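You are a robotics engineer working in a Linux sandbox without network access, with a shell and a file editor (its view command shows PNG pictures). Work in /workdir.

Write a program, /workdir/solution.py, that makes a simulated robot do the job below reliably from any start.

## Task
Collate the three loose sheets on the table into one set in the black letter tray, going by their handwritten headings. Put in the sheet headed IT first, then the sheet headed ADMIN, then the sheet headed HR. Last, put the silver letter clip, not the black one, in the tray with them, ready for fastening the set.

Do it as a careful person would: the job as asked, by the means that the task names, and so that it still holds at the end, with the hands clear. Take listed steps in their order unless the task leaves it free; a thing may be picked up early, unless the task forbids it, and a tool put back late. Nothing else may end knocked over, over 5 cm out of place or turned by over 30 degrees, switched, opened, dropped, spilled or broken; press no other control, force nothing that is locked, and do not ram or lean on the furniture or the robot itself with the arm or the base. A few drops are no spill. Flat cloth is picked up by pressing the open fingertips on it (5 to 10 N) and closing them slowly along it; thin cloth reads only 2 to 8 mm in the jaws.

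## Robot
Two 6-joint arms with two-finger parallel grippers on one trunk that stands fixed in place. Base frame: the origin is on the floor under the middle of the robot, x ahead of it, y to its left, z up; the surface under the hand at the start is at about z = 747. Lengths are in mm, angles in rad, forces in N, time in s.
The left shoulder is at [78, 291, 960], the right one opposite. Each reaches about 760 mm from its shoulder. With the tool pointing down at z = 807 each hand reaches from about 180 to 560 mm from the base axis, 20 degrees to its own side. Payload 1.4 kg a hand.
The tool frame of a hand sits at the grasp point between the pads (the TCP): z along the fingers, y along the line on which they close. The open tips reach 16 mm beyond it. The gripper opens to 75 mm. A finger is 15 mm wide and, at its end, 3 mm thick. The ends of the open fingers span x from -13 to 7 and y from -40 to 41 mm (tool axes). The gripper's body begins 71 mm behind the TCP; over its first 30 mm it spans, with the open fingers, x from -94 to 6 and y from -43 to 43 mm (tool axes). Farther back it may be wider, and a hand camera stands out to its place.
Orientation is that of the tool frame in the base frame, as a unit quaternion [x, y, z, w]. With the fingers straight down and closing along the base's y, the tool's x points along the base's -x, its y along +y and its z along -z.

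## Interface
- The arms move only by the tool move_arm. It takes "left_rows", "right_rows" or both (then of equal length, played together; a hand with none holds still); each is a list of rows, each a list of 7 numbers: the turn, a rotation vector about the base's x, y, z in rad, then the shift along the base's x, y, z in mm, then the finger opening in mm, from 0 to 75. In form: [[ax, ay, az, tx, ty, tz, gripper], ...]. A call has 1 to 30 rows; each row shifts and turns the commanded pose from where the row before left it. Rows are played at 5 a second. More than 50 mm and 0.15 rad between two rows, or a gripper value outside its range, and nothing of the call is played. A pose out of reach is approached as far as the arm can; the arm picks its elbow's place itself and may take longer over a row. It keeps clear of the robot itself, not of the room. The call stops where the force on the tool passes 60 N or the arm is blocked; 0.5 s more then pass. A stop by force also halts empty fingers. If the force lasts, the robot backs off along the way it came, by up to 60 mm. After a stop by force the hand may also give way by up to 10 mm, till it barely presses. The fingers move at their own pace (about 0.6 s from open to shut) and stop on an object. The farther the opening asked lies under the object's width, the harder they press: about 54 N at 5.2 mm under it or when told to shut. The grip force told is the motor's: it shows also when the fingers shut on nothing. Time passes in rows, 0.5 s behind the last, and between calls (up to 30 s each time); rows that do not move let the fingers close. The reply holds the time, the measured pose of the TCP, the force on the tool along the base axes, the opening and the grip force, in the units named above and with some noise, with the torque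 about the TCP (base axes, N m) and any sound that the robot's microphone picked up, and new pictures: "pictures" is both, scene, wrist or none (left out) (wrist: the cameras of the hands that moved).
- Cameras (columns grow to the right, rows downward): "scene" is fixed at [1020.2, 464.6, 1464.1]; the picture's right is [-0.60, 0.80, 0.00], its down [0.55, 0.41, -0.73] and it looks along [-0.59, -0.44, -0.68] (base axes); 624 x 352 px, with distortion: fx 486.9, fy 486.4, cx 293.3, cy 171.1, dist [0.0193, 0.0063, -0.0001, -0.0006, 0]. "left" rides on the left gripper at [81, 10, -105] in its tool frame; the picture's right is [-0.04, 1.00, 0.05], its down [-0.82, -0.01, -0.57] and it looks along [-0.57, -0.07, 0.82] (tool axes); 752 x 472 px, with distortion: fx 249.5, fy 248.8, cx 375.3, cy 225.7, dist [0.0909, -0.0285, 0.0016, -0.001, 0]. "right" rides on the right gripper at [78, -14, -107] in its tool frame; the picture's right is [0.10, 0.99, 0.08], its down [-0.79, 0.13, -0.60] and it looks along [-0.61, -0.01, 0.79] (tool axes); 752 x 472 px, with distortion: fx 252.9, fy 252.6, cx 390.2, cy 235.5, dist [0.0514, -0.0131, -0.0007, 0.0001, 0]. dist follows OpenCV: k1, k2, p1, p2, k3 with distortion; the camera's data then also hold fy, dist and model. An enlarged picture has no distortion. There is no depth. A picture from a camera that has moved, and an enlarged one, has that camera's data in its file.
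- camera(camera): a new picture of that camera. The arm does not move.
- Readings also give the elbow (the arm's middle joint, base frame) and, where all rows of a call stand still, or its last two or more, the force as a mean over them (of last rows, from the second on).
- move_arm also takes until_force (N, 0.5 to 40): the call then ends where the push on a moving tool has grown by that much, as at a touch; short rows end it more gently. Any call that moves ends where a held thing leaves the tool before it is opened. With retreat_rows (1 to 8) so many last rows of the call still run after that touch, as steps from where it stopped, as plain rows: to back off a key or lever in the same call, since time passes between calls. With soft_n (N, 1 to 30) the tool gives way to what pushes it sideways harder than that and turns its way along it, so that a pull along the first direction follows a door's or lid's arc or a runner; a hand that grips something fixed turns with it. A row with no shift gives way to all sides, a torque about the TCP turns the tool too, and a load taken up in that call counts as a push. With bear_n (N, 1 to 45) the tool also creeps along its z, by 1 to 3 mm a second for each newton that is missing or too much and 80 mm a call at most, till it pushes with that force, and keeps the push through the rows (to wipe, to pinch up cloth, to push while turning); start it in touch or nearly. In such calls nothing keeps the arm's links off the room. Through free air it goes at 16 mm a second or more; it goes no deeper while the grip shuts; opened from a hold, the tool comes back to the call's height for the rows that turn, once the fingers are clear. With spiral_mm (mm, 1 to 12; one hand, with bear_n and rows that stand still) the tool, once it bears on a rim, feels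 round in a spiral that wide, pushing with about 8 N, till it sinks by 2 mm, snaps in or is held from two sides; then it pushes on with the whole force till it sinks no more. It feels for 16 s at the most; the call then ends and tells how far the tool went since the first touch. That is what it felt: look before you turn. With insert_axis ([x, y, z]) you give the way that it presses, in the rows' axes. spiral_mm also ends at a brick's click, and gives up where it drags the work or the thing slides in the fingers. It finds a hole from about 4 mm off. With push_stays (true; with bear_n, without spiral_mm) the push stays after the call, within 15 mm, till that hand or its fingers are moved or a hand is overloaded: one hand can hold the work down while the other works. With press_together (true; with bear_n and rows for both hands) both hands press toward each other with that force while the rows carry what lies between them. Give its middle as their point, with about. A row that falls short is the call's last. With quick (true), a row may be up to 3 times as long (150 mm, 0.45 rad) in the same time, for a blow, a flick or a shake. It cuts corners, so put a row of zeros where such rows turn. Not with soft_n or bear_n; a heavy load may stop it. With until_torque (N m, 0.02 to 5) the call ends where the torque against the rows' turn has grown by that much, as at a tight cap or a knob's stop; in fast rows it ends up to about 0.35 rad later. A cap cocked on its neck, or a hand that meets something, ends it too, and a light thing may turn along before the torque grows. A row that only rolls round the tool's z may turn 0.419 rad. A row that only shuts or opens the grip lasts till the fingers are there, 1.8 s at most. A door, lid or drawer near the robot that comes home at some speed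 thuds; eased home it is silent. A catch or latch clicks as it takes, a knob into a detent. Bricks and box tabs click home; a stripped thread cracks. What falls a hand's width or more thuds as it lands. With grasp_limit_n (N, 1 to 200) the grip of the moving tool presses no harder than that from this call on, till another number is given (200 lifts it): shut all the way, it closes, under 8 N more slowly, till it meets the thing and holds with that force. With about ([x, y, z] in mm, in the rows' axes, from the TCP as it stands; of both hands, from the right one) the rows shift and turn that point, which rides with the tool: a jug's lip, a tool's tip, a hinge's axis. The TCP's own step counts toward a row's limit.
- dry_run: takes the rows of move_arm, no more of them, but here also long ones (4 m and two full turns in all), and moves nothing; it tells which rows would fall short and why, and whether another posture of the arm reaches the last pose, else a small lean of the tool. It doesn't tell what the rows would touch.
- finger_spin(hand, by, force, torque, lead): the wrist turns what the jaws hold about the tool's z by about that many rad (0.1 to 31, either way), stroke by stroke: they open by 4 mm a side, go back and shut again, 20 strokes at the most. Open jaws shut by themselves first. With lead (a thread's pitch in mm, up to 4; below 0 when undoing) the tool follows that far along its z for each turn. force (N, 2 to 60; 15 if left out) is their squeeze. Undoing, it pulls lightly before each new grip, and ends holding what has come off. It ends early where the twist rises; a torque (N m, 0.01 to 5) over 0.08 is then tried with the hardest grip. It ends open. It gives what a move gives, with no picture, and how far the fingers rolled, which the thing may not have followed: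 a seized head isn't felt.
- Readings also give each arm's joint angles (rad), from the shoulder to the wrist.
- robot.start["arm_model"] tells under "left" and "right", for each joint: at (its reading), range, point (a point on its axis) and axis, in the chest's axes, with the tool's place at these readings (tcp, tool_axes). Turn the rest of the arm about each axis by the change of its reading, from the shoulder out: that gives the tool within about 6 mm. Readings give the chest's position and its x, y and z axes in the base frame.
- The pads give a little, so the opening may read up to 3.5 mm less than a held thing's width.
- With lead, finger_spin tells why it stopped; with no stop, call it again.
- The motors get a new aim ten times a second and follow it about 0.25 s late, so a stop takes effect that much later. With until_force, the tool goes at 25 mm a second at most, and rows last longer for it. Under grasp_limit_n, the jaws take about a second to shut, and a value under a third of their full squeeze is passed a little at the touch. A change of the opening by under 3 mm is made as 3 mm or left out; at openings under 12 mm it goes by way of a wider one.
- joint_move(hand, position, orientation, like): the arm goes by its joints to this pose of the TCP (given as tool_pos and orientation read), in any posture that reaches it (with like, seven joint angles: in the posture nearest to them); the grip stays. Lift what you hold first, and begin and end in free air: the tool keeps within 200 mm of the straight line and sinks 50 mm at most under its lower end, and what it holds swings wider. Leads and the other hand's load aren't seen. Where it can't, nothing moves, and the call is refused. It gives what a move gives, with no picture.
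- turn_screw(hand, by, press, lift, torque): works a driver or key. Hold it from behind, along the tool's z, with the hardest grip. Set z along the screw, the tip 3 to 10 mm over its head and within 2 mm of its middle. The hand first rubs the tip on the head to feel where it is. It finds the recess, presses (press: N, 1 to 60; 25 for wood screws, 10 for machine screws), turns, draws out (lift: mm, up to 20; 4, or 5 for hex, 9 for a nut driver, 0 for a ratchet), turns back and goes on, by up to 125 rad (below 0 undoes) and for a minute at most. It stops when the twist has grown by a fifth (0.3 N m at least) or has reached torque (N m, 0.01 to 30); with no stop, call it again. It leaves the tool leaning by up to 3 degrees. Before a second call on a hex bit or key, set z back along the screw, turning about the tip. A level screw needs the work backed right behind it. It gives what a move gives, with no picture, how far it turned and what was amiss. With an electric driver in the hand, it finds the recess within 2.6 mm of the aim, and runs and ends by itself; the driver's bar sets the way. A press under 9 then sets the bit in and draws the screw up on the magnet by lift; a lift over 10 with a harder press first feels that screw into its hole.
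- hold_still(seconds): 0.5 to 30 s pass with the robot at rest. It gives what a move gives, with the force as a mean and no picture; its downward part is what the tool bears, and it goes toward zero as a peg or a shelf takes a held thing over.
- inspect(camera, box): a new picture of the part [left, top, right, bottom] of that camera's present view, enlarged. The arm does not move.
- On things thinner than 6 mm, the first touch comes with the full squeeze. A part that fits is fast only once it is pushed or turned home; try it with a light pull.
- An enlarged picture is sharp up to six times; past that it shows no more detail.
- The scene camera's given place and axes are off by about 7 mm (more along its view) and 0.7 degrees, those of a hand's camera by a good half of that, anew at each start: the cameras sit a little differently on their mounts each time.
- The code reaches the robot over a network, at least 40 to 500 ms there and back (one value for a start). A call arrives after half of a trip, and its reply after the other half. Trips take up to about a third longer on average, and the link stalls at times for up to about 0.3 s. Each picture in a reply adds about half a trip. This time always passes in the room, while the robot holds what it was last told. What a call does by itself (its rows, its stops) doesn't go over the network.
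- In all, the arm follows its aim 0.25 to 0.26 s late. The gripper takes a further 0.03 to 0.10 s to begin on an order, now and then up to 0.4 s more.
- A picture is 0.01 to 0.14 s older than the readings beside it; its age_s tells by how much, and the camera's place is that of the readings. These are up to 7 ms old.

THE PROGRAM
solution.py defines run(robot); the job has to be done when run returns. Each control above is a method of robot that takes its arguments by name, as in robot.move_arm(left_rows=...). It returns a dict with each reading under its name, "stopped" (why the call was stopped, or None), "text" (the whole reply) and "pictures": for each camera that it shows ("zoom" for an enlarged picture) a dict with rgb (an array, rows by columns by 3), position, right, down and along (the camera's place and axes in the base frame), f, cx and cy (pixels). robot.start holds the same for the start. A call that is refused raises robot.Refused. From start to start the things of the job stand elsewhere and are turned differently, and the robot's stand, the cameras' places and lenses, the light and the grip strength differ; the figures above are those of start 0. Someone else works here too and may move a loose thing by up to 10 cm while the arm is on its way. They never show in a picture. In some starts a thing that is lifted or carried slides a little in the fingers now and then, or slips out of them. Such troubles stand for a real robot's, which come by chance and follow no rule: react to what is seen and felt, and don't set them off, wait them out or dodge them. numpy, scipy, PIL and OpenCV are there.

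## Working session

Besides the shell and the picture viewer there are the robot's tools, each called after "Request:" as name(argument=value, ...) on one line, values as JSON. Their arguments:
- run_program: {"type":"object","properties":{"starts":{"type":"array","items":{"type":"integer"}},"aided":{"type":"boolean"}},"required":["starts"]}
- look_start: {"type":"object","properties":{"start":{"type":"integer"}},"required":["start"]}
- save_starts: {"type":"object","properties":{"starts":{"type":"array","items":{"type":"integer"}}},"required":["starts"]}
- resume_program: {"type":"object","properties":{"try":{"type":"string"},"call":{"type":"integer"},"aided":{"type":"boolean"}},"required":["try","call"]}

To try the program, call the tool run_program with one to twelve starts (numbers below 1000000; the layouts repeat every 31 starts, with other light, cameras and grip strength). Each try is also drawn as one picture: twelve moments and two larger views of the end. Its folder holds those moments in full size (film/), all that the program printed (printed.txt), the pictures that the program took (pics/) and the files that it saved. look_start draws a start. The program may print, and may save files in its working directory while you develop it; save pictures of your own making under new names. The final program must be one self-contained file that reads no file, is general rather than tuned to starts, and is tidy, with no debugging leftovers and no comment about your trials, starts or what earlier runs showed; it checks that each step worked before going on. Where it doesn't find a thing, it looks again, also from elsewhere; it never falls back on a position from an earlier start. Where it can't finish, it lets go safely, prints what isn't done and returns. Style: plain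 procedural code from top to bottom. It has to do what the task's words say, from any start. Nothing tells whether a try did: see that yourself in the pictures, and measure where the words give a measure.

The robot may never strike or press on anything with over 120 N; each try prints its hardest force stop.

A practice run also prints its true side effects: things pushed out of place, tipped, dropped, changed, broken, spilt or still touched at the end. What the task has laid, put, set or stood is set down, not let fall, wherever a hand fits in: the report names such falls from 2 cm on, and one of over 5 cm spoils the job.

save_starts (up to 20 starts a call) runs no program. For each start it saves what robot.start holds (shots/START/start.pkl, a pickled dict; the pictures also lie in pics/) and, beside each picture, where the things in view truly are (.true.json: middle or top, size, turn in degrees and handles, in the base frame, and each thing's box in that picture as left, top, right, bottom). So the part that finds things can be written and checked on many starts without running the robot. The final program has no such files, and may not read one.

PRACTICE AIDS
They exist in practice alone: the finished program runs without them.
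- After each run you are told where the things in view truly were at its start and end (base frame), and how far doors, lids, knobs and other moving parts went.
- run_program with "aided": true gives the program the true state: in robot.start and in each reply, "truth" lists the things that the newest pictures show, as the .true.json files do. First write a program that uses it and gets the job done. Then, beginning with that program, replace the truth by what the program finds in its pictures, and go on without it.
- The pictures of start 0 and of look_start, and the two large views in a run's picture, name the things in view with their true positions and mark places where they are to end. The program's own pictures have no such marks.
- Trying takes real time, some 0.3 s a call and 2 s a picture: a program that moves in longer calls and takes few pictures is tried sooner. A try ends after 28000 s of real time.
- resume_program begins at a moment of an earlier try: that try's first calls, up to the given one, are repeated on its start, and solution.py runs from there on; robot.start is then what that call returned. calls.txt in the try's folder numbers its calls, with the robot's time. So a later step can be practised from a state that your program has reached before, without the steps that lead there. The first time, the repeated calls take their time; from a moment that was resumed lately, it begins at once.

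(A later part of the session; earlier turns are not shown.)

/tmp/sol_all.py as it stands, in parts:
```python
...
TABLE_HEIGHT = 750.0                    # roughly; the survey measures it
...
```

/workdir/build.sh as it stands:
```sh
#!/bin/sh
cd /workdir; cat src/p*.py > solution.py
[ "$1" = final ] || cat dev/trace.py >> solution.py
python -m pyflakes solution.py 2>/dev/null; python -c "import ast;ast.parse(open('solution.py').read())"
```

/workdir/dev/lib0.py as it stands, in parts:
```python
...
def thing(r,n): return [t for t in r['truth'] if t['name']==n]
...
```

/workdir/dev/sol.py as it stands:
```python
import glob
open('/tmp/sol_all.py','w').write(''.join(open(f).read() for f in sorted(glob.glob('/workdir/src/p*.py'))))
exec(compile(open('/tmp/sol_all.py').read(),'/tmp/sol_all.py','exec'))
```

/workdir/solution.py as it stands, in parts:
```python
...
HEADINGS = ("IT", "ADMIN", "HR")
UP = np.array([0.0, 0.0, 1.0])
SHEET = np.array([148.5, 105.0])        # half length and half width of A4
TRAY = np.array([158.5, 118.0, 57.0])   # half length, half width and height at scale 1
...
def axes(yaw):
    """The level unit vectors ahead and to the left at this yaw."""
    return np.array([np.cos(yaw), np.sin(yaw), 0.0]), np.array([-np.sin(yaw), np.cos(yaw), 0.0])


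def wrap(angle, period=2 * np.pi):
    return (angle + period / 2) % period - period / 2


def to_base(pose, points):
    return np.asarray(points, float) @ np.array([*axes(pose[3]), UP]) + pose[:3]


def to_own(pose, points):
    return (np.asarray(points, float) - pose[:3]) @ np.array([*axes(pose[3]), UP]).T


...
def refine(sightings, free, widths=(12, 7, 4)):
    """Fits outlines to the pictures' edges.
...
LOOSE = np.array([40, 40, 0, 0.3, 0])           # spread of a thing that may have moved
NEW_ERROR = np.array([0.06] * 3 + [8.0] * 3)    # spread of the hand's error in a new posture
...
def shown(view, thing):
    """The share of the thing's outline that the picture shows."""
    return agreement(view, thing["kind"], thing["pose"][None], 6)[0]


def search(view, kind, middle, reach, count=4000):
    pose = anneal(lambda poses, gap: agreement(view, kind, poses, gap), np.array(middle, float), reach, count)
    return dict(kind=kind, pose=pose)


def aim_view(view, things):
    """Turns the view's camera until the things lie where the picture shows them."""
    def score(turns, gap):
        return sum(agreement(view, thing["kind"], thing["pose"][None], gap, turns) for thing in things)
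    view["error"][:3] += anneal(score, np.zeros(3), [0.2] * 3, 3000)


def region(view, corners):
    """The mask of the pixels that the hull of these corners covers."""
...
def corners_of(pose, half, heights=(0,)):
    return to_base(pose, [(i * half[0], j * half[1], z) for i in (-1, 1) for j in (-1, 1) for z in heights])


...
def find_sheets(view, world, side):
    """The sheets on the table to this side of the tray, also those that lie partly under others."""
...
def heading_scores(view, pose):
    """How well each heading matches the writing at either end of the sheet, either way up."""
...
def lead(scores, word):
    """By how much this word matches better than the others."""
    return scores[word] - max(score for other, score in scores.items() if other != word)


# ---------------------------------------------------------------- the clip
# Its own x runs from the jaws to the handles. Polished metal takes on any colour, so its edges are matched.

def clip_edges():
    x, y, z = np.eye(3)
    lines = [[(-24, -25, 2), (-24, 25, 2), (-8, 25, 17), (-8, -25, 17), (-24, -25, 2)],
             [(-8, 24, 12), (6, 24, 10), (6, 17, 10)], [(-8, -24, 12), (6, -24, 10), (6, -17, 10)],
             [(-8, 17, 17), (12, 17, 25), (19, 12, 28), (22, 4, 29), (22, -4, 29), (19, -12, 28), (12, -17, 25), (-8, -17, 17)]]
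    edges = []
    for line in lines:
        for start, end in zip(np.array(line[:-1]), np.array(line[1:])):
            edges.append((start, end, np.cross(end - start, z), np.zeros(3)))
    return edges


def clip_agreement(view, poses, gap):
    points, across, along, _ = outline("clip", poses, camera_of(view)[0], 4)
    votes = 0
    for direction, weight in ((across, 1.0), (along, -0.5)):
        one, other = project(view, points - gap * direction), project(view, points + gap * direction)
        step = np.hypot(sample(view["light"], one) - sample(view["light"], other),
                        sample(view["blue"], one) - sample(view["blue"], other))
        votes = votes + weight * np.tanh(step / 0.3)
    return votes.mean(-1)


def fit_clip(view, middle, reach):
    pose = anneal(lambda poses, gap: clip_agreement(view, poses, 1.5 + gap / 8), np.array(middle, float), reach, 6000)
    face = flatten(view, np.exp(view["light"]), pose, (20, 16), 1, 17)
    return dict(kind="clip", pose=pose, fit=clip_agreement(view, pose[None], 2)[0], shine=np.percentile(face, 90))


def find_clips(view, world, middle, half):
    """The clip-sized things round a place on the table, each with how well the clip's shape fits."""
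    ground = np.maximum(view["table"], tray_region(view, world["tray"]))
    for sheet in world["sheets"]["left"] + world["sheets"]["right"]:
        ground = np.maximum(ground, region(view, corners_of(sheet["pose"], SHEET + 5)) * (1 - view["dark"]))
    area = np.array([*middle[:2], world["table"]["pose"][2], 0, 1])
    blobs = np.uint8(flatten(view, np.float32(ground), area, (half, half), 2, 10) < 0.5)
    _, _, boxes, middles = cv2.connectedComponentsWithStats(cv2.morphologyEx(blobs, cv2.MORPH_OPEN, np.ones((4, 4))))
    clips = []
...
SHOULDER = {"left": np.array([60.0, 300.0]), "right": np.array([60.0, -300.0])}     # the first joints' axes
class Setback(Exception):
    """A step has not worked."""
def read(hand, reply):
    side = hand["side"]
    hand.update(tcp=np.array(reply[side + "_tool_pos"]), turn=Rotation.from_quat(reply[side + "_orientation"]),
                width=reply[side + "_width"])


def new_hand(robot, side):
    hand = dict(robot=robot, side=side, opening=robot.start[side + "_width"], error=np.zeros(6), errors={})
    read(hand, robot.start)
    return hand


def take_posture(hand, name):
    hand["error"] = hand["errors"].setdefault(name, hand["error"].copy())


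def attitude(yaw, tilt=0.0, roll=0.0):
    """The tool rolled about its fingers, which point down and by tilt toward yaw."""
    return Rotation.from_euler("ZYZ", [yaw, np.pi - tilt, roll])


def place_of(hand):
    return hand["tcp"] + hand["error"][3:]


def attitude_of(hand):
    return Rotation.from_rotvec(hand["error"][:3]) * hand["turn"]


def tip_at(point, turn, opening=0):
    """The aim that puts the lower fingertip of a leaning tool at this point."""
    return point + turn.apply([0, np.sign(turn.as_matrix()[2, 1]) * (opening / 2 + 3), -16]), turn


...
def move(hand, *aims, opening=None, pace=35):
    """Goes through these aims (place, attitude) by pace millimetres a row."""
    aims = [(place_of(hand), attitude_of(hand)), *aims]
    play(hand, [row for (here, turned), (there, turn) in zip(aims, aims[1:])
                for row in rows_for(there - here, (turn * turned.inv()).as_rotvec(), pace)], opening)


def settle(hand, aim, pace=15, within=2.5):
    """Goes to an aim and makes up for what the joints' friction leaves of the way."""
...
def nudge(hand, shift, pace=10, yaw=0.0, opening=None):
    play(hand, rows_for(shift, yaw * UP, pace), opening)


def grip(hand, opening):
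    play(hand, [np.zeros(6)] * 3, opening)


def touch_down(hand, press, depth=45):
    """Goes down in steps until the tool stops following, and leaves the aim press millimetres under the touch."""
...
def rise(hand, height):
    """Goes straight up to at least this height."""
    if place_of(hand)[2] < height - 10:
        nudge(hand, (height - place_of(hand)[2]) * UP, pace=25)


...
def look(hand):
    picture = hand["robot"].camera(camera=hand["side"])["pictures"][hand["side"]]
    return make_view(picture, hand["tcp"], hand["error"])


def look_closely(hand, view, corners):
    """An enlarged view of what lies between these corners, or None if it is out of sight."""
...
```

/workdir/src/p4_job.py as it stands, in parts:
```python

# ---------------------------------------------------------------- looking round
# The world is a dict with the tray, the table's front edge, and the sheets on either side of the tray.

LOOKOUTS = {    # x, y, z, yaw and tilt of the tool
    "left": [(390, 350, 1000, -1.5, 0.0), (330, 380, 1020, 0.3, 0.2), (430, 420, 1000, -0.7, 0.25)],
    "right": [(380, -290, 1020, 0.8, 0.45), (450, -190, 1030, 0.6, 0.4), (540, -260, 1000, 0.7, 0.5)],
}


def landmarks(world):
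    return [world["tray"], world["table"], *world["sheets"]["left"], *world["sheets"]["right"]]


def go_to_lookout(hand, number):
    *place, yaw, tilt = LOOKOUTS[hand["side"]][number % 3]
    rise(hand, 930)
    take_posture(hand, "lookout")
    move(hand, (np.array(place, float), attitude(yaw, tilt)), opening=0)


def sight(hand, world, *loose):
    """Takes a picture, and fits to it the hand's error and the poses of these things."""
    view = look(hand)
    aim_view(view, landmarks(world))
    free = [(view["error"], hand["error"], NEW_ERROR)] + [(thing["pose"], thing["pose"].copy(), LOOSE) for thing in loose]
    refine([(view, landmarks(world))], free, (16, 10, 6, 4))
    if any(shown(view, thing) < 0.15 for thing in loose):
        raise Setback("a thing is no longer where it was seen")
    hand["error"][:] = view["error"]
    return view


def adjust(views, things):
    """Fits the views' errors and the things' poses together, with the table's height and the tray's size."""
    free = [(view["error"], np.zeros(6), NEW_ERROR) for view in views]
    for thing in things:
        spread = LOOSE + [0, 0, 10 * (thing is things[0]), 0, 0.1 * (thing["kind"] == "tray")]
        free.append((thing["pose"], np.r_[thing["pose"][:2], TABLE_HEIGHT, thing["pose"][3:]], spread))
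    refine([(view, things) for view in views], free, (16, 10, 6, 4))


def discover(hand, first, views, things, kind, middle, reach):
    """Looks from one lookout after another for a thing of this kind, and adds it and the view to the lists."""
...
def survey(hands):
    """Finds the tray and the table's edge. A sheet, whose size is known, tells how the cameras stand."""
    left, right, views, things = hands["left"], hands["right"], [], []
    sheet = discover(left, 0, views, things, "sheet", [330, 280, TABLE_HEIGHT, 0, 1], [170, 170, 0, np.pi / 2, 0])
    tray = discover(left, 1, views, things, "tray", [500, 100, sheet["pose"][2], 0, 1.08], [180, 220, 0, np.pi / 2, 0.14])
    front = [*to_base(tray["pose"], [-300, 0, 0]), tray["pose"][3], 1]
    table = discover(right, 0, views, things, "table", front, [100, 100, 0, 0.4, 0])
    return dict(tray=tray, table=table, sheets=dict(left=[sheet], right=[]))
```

```bash
cd /workdir && python - <<'E'
s=open('src/p4_job.py').read()
tail=s[s.index('def adjust'):]
head='''

# ---------------------------------------------------------------- looking round
# The world is a dict with the tray, the table's front edge, and the sheets on either side of the tray.
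# A hand that is not working stands still with its error known, and keeps the tray in view.

LOOKOUTS = {    # x, y, z, yaw and tilt of the tool
    "left": [(390, 350, 1000, -1.5, 0.0), (300, 180, 1020, 0.6, 0.15), (330, 380, 1020, 0.3, 0.2)],
    "right": [(380, -290, 1020, 0.8, 0.45), (450, -190, 1030, 0.5, 0.45), (540, -260, 1000, 0.7, 0.5)],
}


def landmarks(world):
    return [world["tray"], world["table"], *world["sheets"]["left"], *world["sheets"]["right"]]


def go_to_lookout(hand, number):
    *place, yaw, tilt = LOOKOUTS[hand["side"]][number % 3]
    rise(hand, TABLE_HEIGHT + 180)
    take_posture(hand, "lookout")
    move(hand, (np.array(place, float), attitude(yaw, tilt)), opening=0)


def follow_tray(view, world):
    """Finds the tray anew if the view shows that it has been moved, and tells whether it has."""
    tray = world["tray"]
    found = search(view, "tray", tray["pose"], [110, 110, 0, 0.6, 0])
    if shown(view, found) < shown(view, tray) + 0.12:
        return False
    refine([(view, [found])], [(found["pose"], found["pose"].copy(), LOOSE)], (7, 4))
    shift = corners_of(found["pose"], TRAY) - corners_of(tray["pose"], TRAY)
    if shown(view, found) < 0.35 or abs(shift).max() < 8:
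        return False
    tray["pose"][:] = found["pose"]
    return True


def sight(hand, world, *loose):
    """Takes a picture, and fits to it the hand's error and the poses of these things."""
    follow_tray(look(hand["other"]), world)
    view = look(hand)
    aim_view(view, landmarks(world))
    free = [(view["error"], hand["error"], NEW_ERROR)] + [(thing["pose"], thing["pose"].copy(), LOOSE) for thing in loose]
    refine([(view, landmarks(world))], free, (16, 10, 6, 4))
    if any(shown(view, thing) < 0.15 for thing in loose):
        raise Setback("a thing is no longer where it was seen")
    hand["error"][:] = view["error"]
    return view


def stand_by(hand, world):
    """Takes the hand out of the other one's way, to where it sees the tray."""
    place, yaw = ((90, 400, 220), -1.5) if hand["side"] == "left" else ((-330, -240, 230), 0.2)
    tray = world["tray"]["pose"]
    rise(hand, tray[2] + 180)
    take_posture(hand, "lookout")
    move(hand, (to_base(tray, place), attitude(tray[3] + yaw, 0.45)), opening=0)
    sight(hand, world)


'''
tail=tail.replace('''    sheet = discover(left, 0''','''    go_to_lookout(right, 0)
    sheet = discover(left, 0''')
open('src/p4_job.py','w').write(head+tail+'''

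def find_headed(hands, world, heading):
    """The sheet with this heading, and the hand on its side of the tray."""
    sides = sorted(hands, key=lambda side: not world["sheets"][side] and side == "left")
    for number, side in itertools.product(range(3), sides):
        hand = hands[side]
        go_to_lookout(hand, number + (side == "right"))
        view = sight(hand, world)
        world["sheets"][side] = find_sheets(view, world, side)
        matches = []
        for sheet in world["sheets"][side]:
            close = look_closely(hand, view, corners_of(sheet["pose"], SHEET))
            scores = heading_scores(close, sheet["pose"]) if close else None
            if scores and scores[heading] > 0.5 and lead(scores, heading) > 0:
                matches.append((scores[heading], sheet))
        if matches:
            return hand, max(matches, key=lambda match: match[0])[1]
    raise Setback(f"no sheet headed {heading} is to be seen")
''')
open('src/p5_sheets.py','w').write('''

# ---------------------------------------------------------------- the sheets
# A flat sheet cannot be pinched from above without a crease, so it is taken by its faces: on the right
# at the table's edge, and on the left, where the robot's beam bars the edge, at a corner that curls up.

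OVERHANG = 52       # of a sheet beyond the table's edge, for the grip there


def bearing(hand, point):
    """The distance and the yaw of a point from the arm's shoulder."""
    x, y = point[:2] - SHOULDER[hand["side"]]
    return np.hypot(x, y), np.arctan2(y, x)


def check_grip(hand, least, what):
    if hand["width"] < least:
        raise Setback(f"the {what} is not in the fingers")


def from_left(yaw, tilt):
    return attitude(yaw - np.pi / 2, tilt, -np.pi / 2)


def from_front(yaw, tilt):
    return attitude(yaw, tilt, np.pi / 2)


def scoop(hand, world, sheet):
    """Slides the lower finger along the table and under the sheet's far left corner, and grips."""
    def beside(height):
        point = to_base(sheet["pose"], [SHEET[0] - 10, SHEET[1] + 25, height])
        return tip_at(point, from_left(sheet["pose"][3], 1.05), 30)

    take_posture(hand, "scoop")
    move(hand, beside(150), beside(85), opening=30)
    sight(hand, world, sheet)
    settle(hand, beside(14))
    touch_down(hand, 4)
    ahead, left = axes(sheet["pose"][3])
    nudge(hand, -(to_own(sheet["pose"], place_of(hand))[1] - to_own(sheet["pose"], beside(0)[0])[1] + 46) * left, pace=5)
    nudge(hand, -40 * ahead - 10 * left + 8 * UP, pace=5)
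    grip(hand, 0)


def overhang_of(world, sheet):
    return -to_own(world["table"]["pose"], to_base(sheet["pose"], [-SHEET[0], 0, 0]))[0]


def stroke(hand, world, sheet):
    """Draws the sheet toward the table's edge with a fingertip, squaring it to the edge on the way."""
    table, pose = world["table"]["pose"], sheet["pose"]

    def over(height):
        """Near the end, where no other sheet lies under it, until that end gets to the table's edge."""
        inset = 30 if overhang_of(world, sheet) < -50 else 85
        offsets = np.arange(np.clip(-130 * wrap(pose[3] - table[3]), -55, 55), 70, 5)
        points = [to_base(pose, [inset - SHEET[0], offset, height]) for offset in offsets]
        point = next((point for point in points if bearing(hand, point)[0] < 690), points[-1])
        distance, yaw = bearing(hand, point)
        return point, from_front(yaw + 0.3, np.clip((distance - 455) / 250, 0.75, 1.0))

    take_posture(hand, "stroke")
    move(hand, tip_at(*over(150)), tip_at(*over(100)), opening=0)
    sight(hand, world, sheet)
    settle(hand, tip_at(*over(14)), within=4)
    touch_down(hand, 13)
    point, ahead = over(0)[0], axes(table[3])[0]
    length = min(to_own(table, point)[0] - 25, OVERHANG - overhang_of(world, sheet))
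    turn = np.clip(wrap(table[3] - pose[3]), -0.3, 0.3)
    nudge(hand, -(length + 6) * ahead, yaw=turn)
    nudge(hand, 25 * UP + 5 * ahead, pace=5)
    nudge(hand, 90 * UP, pace=25)
    pose[:4] += [*(-length * ahead), 0.7 * turn]
    view = look(hand)
    for other in world["sheets"]["right"]:
        if other is not sheet:
            view["paper"] *= ~region(view, corners_of(other["pose"], SHEET + 6))
    pose[:] = search(view, "sheet", pose, [0.5 * length + 20] * 2 + [0, 0.35, 0])["pose"]
    if shown(view, sheet) < 0.15:
        raise Setback("the sheet has not followed the finger")
    refine([(view, [sheet])], [(pose, pose.copy(), LOOSE)])


def take_at_edge(hand, world, sheet):
    """Draws the sheet part way over the table's edge, and grips it there."""
    def before(inset, height):
        point = to_base(sheet["pose"], [inset - SHEET[0], 0, height])
        return tip_at(point, from_front(sheet["pose"][3], 1.15), 40)

    for _ in range(5):
        if overhang_of(world, sheet) > OVERHANG - 12:
            break
        stroke(hand, world, sheet)
    else:
        raise Setback("the sheet does not come to the table's edge")
    take_posture(hand, "edge")
    move(hand, before(-70, 130), before(-70, 90), opening=40)
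    sight(hand, world, sheet)
    move(hand, before(-35, 40))
    settle(hand, before(-25, -20))
    settle(hand, before(min(28, overhang_of(world, sheet) - 12), -20), pace=10)
    grip(hand, 0)


def way_in(side, tray, held):
    """The aims that drape a sheet into the tray. held: the grip's x and y on the sheet, and its yaw."""
    x, y, yaw = held
    if side == "left":      # the right edge goes down first
        lean, steps = from_left, [(x, 200, 370, 1.1), (30, -30, 370, 1.1), (30, -30, 280, 1.1), (50, 0, 200, 1.0),
                                  (x - 15, y - 35, 130, 0.9), (x, y - 12, TRAY[2] * tray[4] + 10, 0.75)]
    else:                   # the far end goes down first
        lean, steps = from_front, [(-100, -250, 370, 1.25), (30, y, 370, 1.25), (30, y, 290, 1.25), (-20, y, 235, 1.25),
                                   (-80, y, 170, 1.25), (-130, y, 100, 1.15), (x - 25, y, 50, 1.05), (x + 4, y, 40, 1.0)]
    return [(to_base(tray, step[:3]), lean(tray[3] + yaw, step[3])) for step in steps]


def rehearse(hand, world):
    """Learns the hand's error in the posture in which it will lay the sheet down."""
    tray = world["tray"]["pose"]
    take_posture(hand, "tray")
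    if hand["side"] == "left":
        move(hand, (to_base(tray, [70, 110, 200]), from_left(tray[3], 0.9)), opening=0)
    else:
        move(hand, (to_base(tray, [-190, 0, 170]), from_front(tray[3], 1.0)), opening=0)
    sight(hand, world)


def file_sheet(hands, world, heading):
    hand, sheet = find_headed(hands, world, heading)
    side, tray = hand["side"], world["tray"]["pose"]
    stand_by(hand["other"], world)
    if side == "left":
        clear_corner(hand, world, sheet)
    rehearse(hand, world)
    (scoop if side == "left" else take_at_edge)(hand, world, sheet)
    check_grip(hand, 0.7, "sheet")
    held = [*to_own(sheet["pose"], place_of(hand))[:2], 0]
    ahead = axes(sheet["pose"][3])[0]
    nudge(hand, 120 * UP + 25 * ahead, pace=20)
    nudge(hand, 140 * UP + (20 if side == "left" else 100) * ahead, pace=20)
    world["sheets"][side] = [other for other in world["sheets"][side] if other is not sheet]
    take_posture(hand, "tray")
    for stage in (slice(0, 1), slice(1, 2), slice(1, -1)):
        follow_tray(look(hand["other"]), world)
        move(hand, *way_in(side, tray, held)[stage], pace=15)
        check_grip(hand, 0.7, "sheet")
    settle(hand, way_in(side, tray, held)[-1], pace=10)
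    nudge(hand, 6 * UP, pace=2, opening=20)
    nudge(hand, attitude_of(hand).apply([0, 0, -50]), pace=8)
    go_to_lookout(hand, 1)
    sight(hand, world)
''')
open('src/p6_clip.py','w').write('''

# ---------------------------------------------------------------- the clip

def silver_clip(view, world, middle, half):
    clips = [clip for clip in find_clips(view, world, middle, half) if clip["fit"] > 0.48 and clip["shine"] > 0.29]
    return max(clips, key=lambda clip: clip["fit"] + clip["shine"], default=None)


def find_clip(hand, world):
    for number in (2, 0, 1):
        go_to_lookout(hand, number)
        clip = silver_clip(sight(hand, world), world, SHOULDER[hand["side"]] + [400, 50], 320)
        if clip:
            return clip
    raise Setback("the silver clip is not to be seen")


def tilt_for(hand, point):
    """The least tilt at which the tool reaches this point."""
    return np.clip((bearing(hand, point)[0] - 455) / 250, 0, 0.9)


def take_clip(hand, world, clip):
    """Grips the clip's body from above; returns the tool's roll and its height when the clip is down."""
    def above(height):
        body = to_base(clip["pose"], [-7, 0, height])
        yaw, tilt = bearing(hand, body)[1], tilt_for(hand, body)
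        roll = wrap(yaw - clip["pose"][3], np.pi)
        if abs(np.sin(roll) * tilt) > 0.17:        # one finger would pass over it, so it is taken lengthwise
            body, roll = to_base(clip["pose"], [0, 0, height]), wrap(roll, np.pi / 2)
        turn = attitude(yaw, tilt, roll)
        return body - turn.apply([-3, 0, 14]), turn

    take_posture(hand, "clip")
    move(hand, above(170), above(125), opening=75)
    for height in (60, 12):
        clip = silver_clip(sight(hand, world) if height > 12 else look(hand), world, clip["pose"], 150)
        if not clip:
            raise Setback("the clip is no longer where it was seen")
        move(hand, above(60))
        settle(hand, above(height))
    touch_down(hand, -3)
    grip(hand, 0)
    check_grip(hand, 25, "clip")


def set_clip_down(hand, point):
    """Carries the clip over this point of a surface, sets it down by touch and lets go."""
    yaw, tilt = bearing(hand, place_of(hand))[1], tilt_for(hand, place_of(hand))
    turn = attitude(bearing(hand, point)[1], max(tilt, tilt_for(hand, point))) * attitude(yaw, tilt).inv() * attitude_of(hand)
    move(hand, (np.r_[point[:2], place_of(hand)[2]], turn), pace=20)
    check_grip(hand, 25, "clip")
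    settle(hand, (point + 34 * UP, turn), within=5)
    touch_down(hand, 0)
    grip(hand, hand["width"] + 16)
    nudge(hand, attitude_of(hand).apply([0, 0, -50]))


def clear_corner(hand, world, sheet):
    """Moves the clip aside if it lies where the hand has to come down beside the sheet's corner."""
    def in_the_way(point, margin):
        x, y = to_own(sheet["pose"], point)[:2] - SHEET
        return x < 95 + margin and y < 150 + margin and (y > -65 - margin or x < 30 + margin)

    clip = find_clip(hand, world)
    if in_the_way(clip["pose"][:3], 0):
        spots = [clip["pose"][:3] + [x, y, 0] for x in range(-200, 201, 20) for y in range(-200, 201, 20)]
        spots = [spot for spot in spots if not in_the_way(spot, 30) and spot[0] > 300
                 and to_own(world["tray"]["pose"], spot)[1] > 240]
        spot = min(spots, key=lambda spot: np.linalg.norm(spot - clip["pose"][:3]) + 500 * tilt_for(hand, spot))
        take_clip(hand, world, clip)
        nudge(hand, 30 * UP)
        set_clip_down(hand, spot)
        rise(hand, spot[2] + 180)


def add_clip(hands, world):
    hand, tray = hands["left"], world["tray"]["pose"]
    stand_by(hand["other"], world)
    take_clip(hand, world, find_clip(hand, world))
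    rise(hand, tray[2] + TRAY[2] * tray[4] + 65)
    follow_tray(look(hand["other"]), world)
    set_clip_down(hand, to_base(tray, [-25, 10, 6]))
    go_to_lookout(hand, 1)
    sight(hand, world)


# ---------------------------------------------------------------- the job

def attempt(hands, world, step, *arguments):
    for tries_left in (2, 1, 0):
        try:
            return step(hands, world, *arguments)
        except Setback as setback:
            print("setback:", setback)
            if not tries_left:
                raise


def run(robot):
    hands = {side: new_hand(robot, side) for side in ("left", "right")}
    hands["left"]["other"], hands["right"]["other"] = hands["right"], hands["left"]
    world = survey(hands)
    for heading in HEADINGS:
        attempt(hands, world, file_sheet, heading)
    attempt(hands, world, add_clip)
''')
E
cat > dev/trace.py <<'E'


# ---- dev trace
import sys, time, pickle, traceback, functools
np.set_printoptions(precision=1, suppress=True, linewidth=220)
_S = dict(calls=0, views=[], world=None, t0=None)
def _i(a): return str(np.round(a).astype(int).tolist()).replace(' ', '')
def _e(e): return '(%.1f %.1f %.1f|%d %d %d)' % (*np.degrees(e[:3]), *np.round(e[3:]))
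def _p(t): p = t['pose']; return '%s(%.0f,%.0f,%.0f %.1f%s)' % (t['kind'], *p[:3], np.degrees(p[3]), ' s%.3f' % p[4] if t['kind'] == 'tray' else '')
class _Robot:
    def __init__(s, r): s.r = r
    def __getattr__(s, n):
        f = getattr(s.r, n)
        if n in ('start', 'Refused'): return f
        def g(**k):
            r = f(**k); _S['calls'] += 1
            who = '/'.join(x.name for x in traceback.extract_stack()[:-1] if x.name in _NAMES and x.name not in ('play', 'run', 'attempt'))[-46:]
            if n == 'move_arm':
                h = 'left' if 'left_rows' in k else 'right'; R = np.array(k[h + '_rows'])
                print('  ', _S['calls'], who, h[0], _i(R[:, 3:6].sum(0)), '->', np.array(r[h + '_tool_pos']), 'F', _i(r[h + '_force']), 'w', r[h + '_width'], (r['stopped'] or ''), 'SHORT' if 'short' in r['text'] or 'reach' in r['text'] else '')
            if n == 'dry_run': print('  ', _S['calls'], who, r['text'][:200])
            return r
        return g
def _truth(tag):
    if 'truth' not in _S['robot'].start: return
    T = _S['robot'].camera(camera='scene')['truth']; t = [t for t in T if t['name'] in ('letter tray', 'tray')]
    if t: _S['T'] = np.array([*t[0].get('centre', t[0].get('top'))[:2], _S['T'][2] if 'T' in _S else [x for x in t if x['name'] == 'letter tray'][0]['foot_top_z'][0], np.radians(t[0]['yaw'] + 90), 1])
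    if 'T' in _S: print('## TRUE', tag, _i(_S['T'][:3]), round(np.degrees(_S['T'][3])), *[_i(to_own(_S['T'], d['own_corners'])) + str(d['lies_open']) for d in T if d['name'] == 'document'], *[(d['centre'], d['yaw'] + 90) for d in T if d['name'] == 'letter clip' and d['centre'][0] < 900])
def _wrap(name, after):
    if name not in globals(): return
    f = globals()[name]
    def g(*a, **k):
        r = f(*a, **k); after(r, *a); return r
    globals()[name] = g
_NAMES = {k for k, v in globals().items() if callable(v) and k[0] != '_'}
def _keep(v, tag, things):
    _S['views'].append(1); n = len(_S['views'])
    pickle.dump(dict(tag=tag, call=_S['calls'], picture=v['picture'], tcp=v['tcp'], error=v['error'], things=things, world=_S['world']), open('view%03d.pkl' % n, 'wb')); return 'v%d' % n
def _sight(v, hand, world, *loose):
    _S['world'] = world; who = [x.name for x in traceback.extract_stack() if x.name in _NAMES][-1]
    print('##', _S['calls'], 'sight', who, hand['side'], _keep(v, who, landmarks(world)), _e(v['error']), ' '.join('%.2f' % shown(v, t) for t in landmarks(world)), *map(_p, loose))
_wrap('sight', _sight)
_wrap('discover', lambda r, hand, f, views, things, *a: print('##', _S['calls'], 'discover', _keep(views[-1], 'disc', things), _e(views[-1]['error']), *map(_p, things), '%.2f' % shown(views[-1], r)))
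_wrap('follow_tray', lambda r, v, w: (lambda k: print('## TRAY MOVED' if r else '   tray still', k, _p(w['tray']), '%.2f' % shown(v, w['tray'])))(_keep(v, 'follow', landmarks(w))))
_wrap('find_sheets', lambda r, v, *a: print('## sheets', *[_p(t) + '%.2f' % shown(v, t) for t in r]))
_wrap('find_clips', lambda r, v, *a: print('## clips', _keep(v, 'clip', r), *[_p(t) + 'fit%.2f shine%.2f' % (t['fit'], t['shine']) for t in r]))
_wrap('heading_scores', lambda r, v, pose, *a: print('## heading', _keep(v, 'head', [dict(kind='sheet', pose=pose)]), {k: round(float(x), 2) for k, x in r.items()}))
for _n in ('stroke', 'scoop', 'take_at_edge', 'take_clip'):
    _wrap(_n, lambda r, hand, w, t, *a, n=_n: (print('##', _S['calls'], n, 'done', _p(t), 'hand', _i(to_own(t['pose'], place_of(hand))), 'w', hand['width']), _truth(n)))
for _n in ('survey', 'file_sheet', 'add_clip', 'clear_corner'):
    _wrap(_n, lambda r, *a, n=_n: (print('##', _S['calls'], n, 'done cpu', round(time.process_time())), _truth(n)))
_run = run
def run(robot):
    out = sys.stdout; sys.stdout = open('log.txt', 'w', buffering=1); _S['robot'] = _Robot(robot)
    try: _run(_S['robot'])
    except Exception: traceback.print_exc(file=sys.stdout); print(traceback.format_exc()[-300:], file=out)
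E
./build.sh; wc -l solution.py
```

```text
937 solution.py
```

Request:
run_program(starts=[0,2,19], aided=true)

```text
start 0: the program ran to its end; ended at 235 s after 191 calls; force stops 0; side effects: admin on the floor; picture: runs/013_start0/film.png
truly, at the start (base frame, mm): document middle [304.0, 268.0, 748.0], its own corners [[125.0, 301.0, 749.0], [213.0, 110.0, 750.0], [483.0, 235.0, 747.0], [394.0, 425.0, 753.0]], 100% lying open; tray top [503.0, 83.0, 751.0], turned -49.0 degrees; document middle [695.0, -108.0, 748.0], its own corners [[533.0, -191.0, 749.0], [718.0, -288.0, 747.0], [857.0, -26.0, 748.0], [671.0, 72.0, 747.0]], 100% lying open; document middle [754.0, -70.0, 748.0], its own corners [[582.0, -131.0, 747.0], [754.0, -252.0, 749.0], [925.0, -9.0, 750.0], [754.0, 112.0, 751.0]], 100% lying open; letter clip middle [537.0, 353.0, 755.0], turned 109.0 degrees; letter tray middle [503.0, 83.0, 777.0], turned -49.0 degrees; silver clip jaw middle [544.0, 355.0, 760.0], turned to -0.0 degrees (shut 0.0, open 30.0)
truly, at the end (base frame, mm): document middle [507.0, 77.0, 752.0], its own corners [[327.0, 60.0, 753.0], [464.0, -99.0, 753.0], [689.0, 95.0, 751.0], [551.0, 251.0, 768.0]], 100% lying open; tray top [503.0, 83.0, 751.0], turned -49.0 degrees; document middle [612.0, -248.0, 748.0], its own corners [[430.0, -250.0, 748.0], [553.0, -420.0, 749.0], [794.0, -246.0, 750.0], [671.0, -76.0, 751.0]], 100% lying open; letter clip middle [537.0, 353.0, 755.0], turned 109.0 degrees; silver clip jaw middle [544.0, 355.0, 760.0], turned to -0.0 degrees (shut 0.0, open 30.0); letter tray middle [503.0, 83.0, 777.0], turned -49.0 degrees
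truly, parts that move: silver clip jaw turns from 0 (shut) to 30 (open) degrees: -0 at the start, -0 to -0 on the way, -0 at the end; punch lever turns from 0 (shut) to 30 (open) degrees: -0 at the start, -0 to -0 on the way, -0 at the end; clear key slides from 0 (shut) to 2 (open) mm: -0 at the start, -0 to -0 on the way, -0 at the end; zero key slides from 0 (shut) to 2 (open) mm: -0 at the start, -0 to -0 on the way, -0 at the end; one key slides from 0 (shut) to 2 (open) mm: -0 at the start, -0 to -0 on the way, -0 at the end; equals key slides from 0 (shut) to 2 (open) mm: -0 at the start, -0 to -0 on the way, -0 at the end; two key slides from 0 (shut) to 2 (open) mm: -0 at the start, -0 to -0 on the way, -0 at the end
py", line 752, in file_sheet
    hand, sheet = find_headed(hands, world, heading)
                  ~~~~~~~~~~~^^^^^^^^^^^^^^^^^^^^^^^
  File "solution.py", line 622, in find_headed
    raise Setback(f"no sheet headed {heading} is to be seen")
<run_path>.Setback: no sheet headed ADMIN is to be seen

start 2: the program ran to its end; ended at 327 s after 243 calls; force stops 0; side effects: none; picture: runs/013_start2/film.png
truly, at the start (base frame, mm): document middle [303.0, 246.0, 756.0], its own corners [[125.0, 282.0, 757.0], [209.0, 90.0, 758.0], [481.0, 209.0, 761.0], [396.0, 401.0, 762.0]], 100% lying open; tray top [496.0, 59.0, 760.0], turned -50.0 degrees; document middle [688.0, -131.0, 757.0], its own corners [[527.0, -216.0, 757.0], [715.0, -311.0, 756.0], [849.0, -46.0, 756.0], [662.0, 49.0, 761.0]], 100% lying open; document middle [746.0, -97.0, 756.0], its own corners [[574.0, -156.0, 756.0], [744.0, -279.0, 757.0], [918.0, -38.0, 759.0], [748.0, 85.0, 759.0]], 100% lying open; letter clip middle [428.0, 446.0,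 763.0], turned -2.0 degrees; silver clip jaw middle [428.0, 439.0, 768.0], turned to -0.0 degrees (shut 0.0, open 30.0); letter tray middle [496.0, 59.0, 791.0], turned -50.0 degrees
truly, at the end (base frame, mm): document middle [561.0, 21.0, 760.0], its own corners [[390.0, -41.0, 761.0], [563.0, -161.0, 761.0], [732.0, 83.0, 760.0], [560.0, 203.0, 763.0]], 100% lying open; tray top [563.0, 30.0, 760.0], turned -32.0 degrees; document middle [554.0, 33.0, 761.0], its own corners [[386.0, -37.0, 762.0], [564.0, -148.0, 762.0], [721.0, 104.0, 761.0], [543.0, 215.0, 763.0]], 100% lying open; document middle [757.0, -101.0, 756.0], its own corners [[583.0, -153.0, 756.0], [748.0, -282.0, 758.0], [931.0, -48.0, 759.0], [765.0, 81.0, 759.0]], 100% lying open; letter clip middle [511.0, 481.0, 763.0], turned -2.0 degrees; silver clip jaw middle [510.0, 474.0, 768.0], turned to -0.0 degrees (shut 0.0, open 30.0); letter tray middle [563.0, 30.0, 791.0], turned -32.0 degrees
truly, parts that move: silver clip jaw turns from 0 (shut) to 30 (open) degrees: -0 at the start, -0 to -0 on the way, -0 at the end; punch lever turns from 0 (shut) to 30 (open) degrees: -0 at the start, -0 to -0 on the way, -0 at the end; clear key slides from 0 (shut) to 2 (open) mm: -0 at the start, -0 to -0 on the way, -0 at the end; zero key slides from 0 (shut) to 2 (open) mm: -0 at the start, -0 to -0 on the way, -0 at the end; one key slides from 0 (shut) to 2 (open) mm: -0 at the start, -0 to -0 on the way, -0 at the end; equals key slides from 0 (shut) to 2 (open) mm: -0 at the start, -0 to -0 on the way, -0 at the end; two key slides from 0 (shut) to 2 (open) mm: -0 at the start, -0 to -0 on the way, -0 at the end
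on.py", line 752, in file_sheet
    hand, sheet = find_headed(hands, world, heading)
                  ~~~~~~~~~~~^^^^^^^^^^^^^^^^^^^^^^^
  File "solution.py", line 622, in find_headed
    raise Setback(f"no sheet headed {heading} is to be seen")
<run_path>.Setback: no sheet headed HR is to be seen

start 19: the program ran to its end; ended at 211 s after 167 calls; force stops 0; side effects: none; picture: runs/013_start19/film.png
truly, at the start (base frame, mm): document middle [328.0, 214.0, 752.0], its own corners [[150.0, 250.0, 753.0], [235.0, 58.0, 754.0], [506.0, 178.0, 756.0], [421.0, 370.0, 758.0]], 100% lying open; tray top [524.0, 28.0, 756.0], turned -50.0 degrees; document middle [710.0, -160.0, 753.0], its own corners [[546.0, -237.0, 753.0], [728.0, -341.0, 752.0], [875.0, -82.0, 752.0], [693.0, 18.0, 767.0]], 100% lying open; document middle [774.0, -128.0, 752.0], its own corners [[602.0, -187.0, 752.0], [772.0, -309.0, 754.0], [946.0, -68.0, 755.0], [775.0, 54.0, 755.0]], 100% lying open; letter clip middle [637.0, 373.0, 759.0], turned 162.0 degrees; letter tray middle [524.0, 28.0, 786.0], turned -50.0 degrees
truly, at the end (base frame, mm): document middle [469.0, -137.0, 756.0], its own corners [[341.0, -8.0, 758.0], [305.0, -215.0, 758.0], [598.0, -266.0, 756.0], [633.0, -59.0, 762.0]], 100% lying open; tray top [480.0, -141.0, 756.0], turned -93.0 degrees; document middle [480.0, -371.0, 701.0], its own corners [[367.0, -258.0, 631.0], [446.0, -435.0, 549.0], [615.0, -471.0, 755.0], [577.0, -266.0, 768.0]], 61% lying open; document middle [680.0, -388.0, 752.0], its own corners [[510.0, -323.0, 753.0], [563.0, -525.0, 738.0], [849.0, -453.0, 755.0], [797.0, -250.0, 755.0]], 100% lying open; letter clip middle [637.0, 373.0, 759.0],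 turned 162.0 degrees; letter tray middle [480.0, -141.0, 786.0], turned -93.0 degrees; silver clip jaw middle [639.0, 380.0, 764.0], turned to -0.0 degrees (shut 0.0, open 30.0)
truly, parts that move: silver clip jaw turns from 0 (shut) to 30 (open) degrees: -0 at the start, -0 to -0 on the way, -0 at the end; punch lever turns from 0 (shut) to 30 (open) degrees: -0 at the start, -0 to -0 on the way, -0 at the end; clear key slides from 0 (shut) to 2 (open) mm: -0 at the start, -0 to -0 on the way, -0 at the end; zero key slides from 0 (shut) to 2 (open) mm: -0 at the start, -0 to -0 on the way, -0 at the end; one key slides from 0 (shut) to 2 (open) mm: -0 at the start, -0 to -0 on the way, -0 at the end
py", line 752, in file_sheet
    hand, sheet = find_headed(hands, world, heading)
                  ~~~~~~~~~~~^^^^^^^^^^^^^^^^^^^^^^^
  File "solution.py", line 622, in find_headed
    raise Setback(f"no sheet headed {heading} is to be seen")
<run_path>.Setback: no sheet headed ADMIN is to be seen
```

```bash
cd /workdir
grep -v '^   [0-9]\|tray still' runs/013_start0/log.txt | cut -c1-260 | head -48; grep -h 'SHORT' runs/013_start*/log.txt | cut -c1-200
```

```text
## 3 discover v1 (0.3 -1.7 -0.0|0 0 -2) sheet(307,272,753 25.9) 0.89
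## 5 discover v2 (-0.4 -2.2 -0.7|4 2 -1) sheet(302,270,753 25.0) tray(501,86,753 41.1 s0.997) 0.94
## 7 discover v3 (-0.5 -0.5 2.8|0 6 5) sheet(302,268,751 23.8) tray(497,81,751 39.9 s0.997) table(216,-16,751 40.0) 0.63
## 7 survey done cpu 4
## TRUE survey [503,83,747] 41 [[-142,413,2],[-201,211,3],[85,128,0],[142,330,6]]1.0 [[-157,-226,2],[-81,-421,0],[196,-315,1],[120,-119,0]]1.0 [[-81,-213,0],[-30,-417,2],[258,-346,3],[208,-143,4]]1.0 ([537.0, 353.0, 755.0], 199.0)
## 11 sight find_headed left v5 (-0.0 -1.6 -2.1|-1 -6 -4) 0.63 0.27 0.90
## sheets sheet(302,268,751 23.8)0.90
## heading v6 {'IT': 0.91, 'ADMIN': 0.5, 'HR': 0.61}
## 15 sight stand_by right v8 (-0.2 -0.7 2.7|0 8 5) 0.73 0.73 0.40
## 18 sight find_clip left v10 (0.7 -2.0 -2.0|5 -1 -3) 0.69 0.00 0.50
## clips v11 clip(739,62,751 175.1)fit0.34 shine0.81 clip(533,348,751 -160.2)fit0.58 shine0.70
## 18 clear_corner done cpu 9
## TRUE clear_corner [503,83,747] 41 [[-142,413,2],[-201,211,3],[85,128,0],[142,330,6]]1.0 [[-157,-226,2],[-81,-421,0],[196,-315,1],[120,-119,0]]1.0 [[-81,-213,0],[-30,-417,2],[258,-346,3],[208,-143,4]]1.0 ([537.0, 353.0, 755.0], 199.0)
## 22 sight rehearse left v13 (0.4 -2.5 -1.1|4 -3 -1) 0.51 0.00 0.21
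## 25 sight scoop left v15 (1.6 -2.3 -1.8|3 -5 -4) 0.73 0.20 0.44 sheet(301,269,751 23.3)
## 40 scoop done sheet(301,269,751 23.3) hand [96,79,19] w 1.5
## TRUE scoop [503,83,747] 41 [[-147,404,14],[-201,201,3],[87,126,0],[138,324,27]]1.0 [[-157,-226,2],[-81,-421,0],[196,-315,1],[120,-119,0]]1.0 [[-81,-213,0],[-30,-417,2],[258,-346,3],[208,-143,4]]1.0 ([537.0, 353.0, 755.0], 199.0)
## 57 sight file_sheet left v20 (-0.6 -2.4 -1.9|0 2 -5) 0.81 0.00
## 57 file_sheet done cpu 12
## TRUE file_sheet [503,83,747] 41 [[-148,98,6],[-149,-112,6],[148,-113,4],[146,95,21]]1.0 [[-157,-226,2],[-81,-421,0],[196,-315,1],[120,-119,0]]1.0 [[-81,-213,0],[-30,-417,2],[258,-346,3],[208,-143,4]]1.0 ([537.0, 353.0, 755.0], 199.0)
## 61 sight find_headed right v22 (-1.2 0.9 3.6|12 3 1) 0.68 0.00
## sheets sheet(690,-104,751 62.4)0.55 sheet(739,-73,751 54.8)0.41
## heading v23 {'IT': 0.62, 'ADMIN': 0.82, 'HR': 0.72}
## heading v24 {'IT': 0.66, 'ADMIN': 0.43, 'HR': 0.64}
## 66 sight stand_by left v26 (0.9 -1.1 -2.1|6 -5 -2) 0.74 0.88 0.00 0.19
## 69 sight rehearse right v28 (-4.2 -0.4 1.5|-1 -3 -6) 0.70 0.60 0.13 0.09
## 72 sight stroke right v30 (-2.5 -0.0 2.7|-16 -6 -8) 0.00 0.27 0.24 0.32 sheet(681,-109,751 61.9)
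## 88 stroke done sheet(586,-236,751 44.1) hand [-131,-41,99] w 0.0
## TRUE stroke [503,83,747] 41 [[-148,98,6],[-149,-112,6],[148,-113,4],[146,95,21]]1.0 [[-291,-205,2],[-279,-415,0],[18,-396,1],[5,-186,1]]1.0 [[-114,-212,0],[-79,-419,2],[214,-369,3],[178,-161,4]]1.0 ([537.0, 353.0, 755.0], 199.0)
## 92 sight stroke right v32 (-6.8 -0.5 2.8|-7 -5 -11) 0.00 0.17 0.22 0.19 sheet(591,-244,751 46.4)
## 108 stroke done sheet(570,-267,751 44.5) hand [-86,-2,97] w 0.0
## TRUE stroke [503,83,747] 41 [[-148,98,6],[-149,-112,6],[148,-113,4],[146,95,21]]1.0 [[-331,-202,-3],[-328,-413,-5],[-32,-408,2],[-34,-198,1]]1.0 [[-114,-212,0],[-79,-419,2],[214,-369,3],[178,-161,4]]1.0 ([537.0, 353.0, 755.0], 199.0)
## 112 sight stroke right v34 (-6.8 -0.6 2.5|-7 -5 -11) 0.00 0.15 0.23 0.15 sheet(577,-263,751 43.8)
## 128 stroke done sheet(564,-275,751 42.7) hand [-76,1,97] w 0.0
## TRUE stroke [503,83,747] 41 [[-148,98,6],[-149,-112,6],[148,-113,4],[146,95,21]]1.0 [[-344,-198,-13],[-346,-408,-15],[-51,-411,2],[-49,-201,1]]1.0 [[-114,-212,0],[-79,-419,2],[214,-369,3],[178,-161,4]]1.0 ([537.0, 353.0, 755.0], 199.0)
## 132 sight take_at_edge right v36 (0.8 -1.8 5.3|20 -28 -6) 0.00 0.07 0.37 0.46 sheet(585,-253,751 44.0)
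## 137 take_at_edge done sheet(585,-253,751 44.0) hand [-149,1,8] w 0.0
## TRUE take_at_edge [503,83,747] 41 [[-148,98,6],[-149,-112,6],[148,-113,4],[146,95,21]]1.0 [[-343,-197,-13],[-347,-406,-15],[-51,-411,2],[-49,-201,1]]1.0 [[-114,-212,0],[-79,-419,2],[214,-369,3],[178,-161,4]]1.0 ([537.0, 353.0, 755.0], 199.0)
setback: the sheet is not in the fingers
## 142 sight find_headed right v38 (-1.4 -0.5 8.3|27 5 -1) 0.36 0.00 0.32 0.70
## sheets sheet(738,-75,751 55.7)0.73 sheet(604,-234,751 45.1)0.36
## heading v39 {'IT': 0.71, 'ADMIN': 0.74, 'HR': 0.68}
## heading v40 {'IT': 0.7, 'ADMIN': 0.58, 'HR': 0.64}
## TRAY MOVED v41 tray(497,86,751 45.6 s0.997) 0.57
## 147 sight stand_by left v42 (-0.3 -0.3 -1.4|10 1 -9) 0.65 0.59 -0.12 0.02
## TRAY MOVED v43 tray(502,85,751 40.8 s0.997) 0.76
## 150 sight rehearse right v44 (-3.8 -0.1 1.4|1 -4 -2) 0.62 0.41 0.04 0.23
## 153 sight stroke right v46 (-2.8 0.9 6.8|-12 -4 -5) 0.00 0.03 0.38 0.22 sheet(711,-104,751 55.7)
   23 file_sheet/scoop/move l [-103,236,-98] -> [376.  431.5 926. ] F [-2,-3,1] w 30.0  SHORT
   43 file_sheet/nudge l [18,8,140] -> [387.  397.7 957.9] F [-1,-2,-2] w 1.5  SHORT
   78 file_sheet/nudge l [19,7,140] -> [391.2 372.1 978.8] F [4,4,-1] w 1.5  SHORT
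   153 file_sheet/take_at_edge/move r [-127,-134,19] -> [ 402.1 -466.8  924. ] F [-3,5,0] w 39.9  SHORT
```

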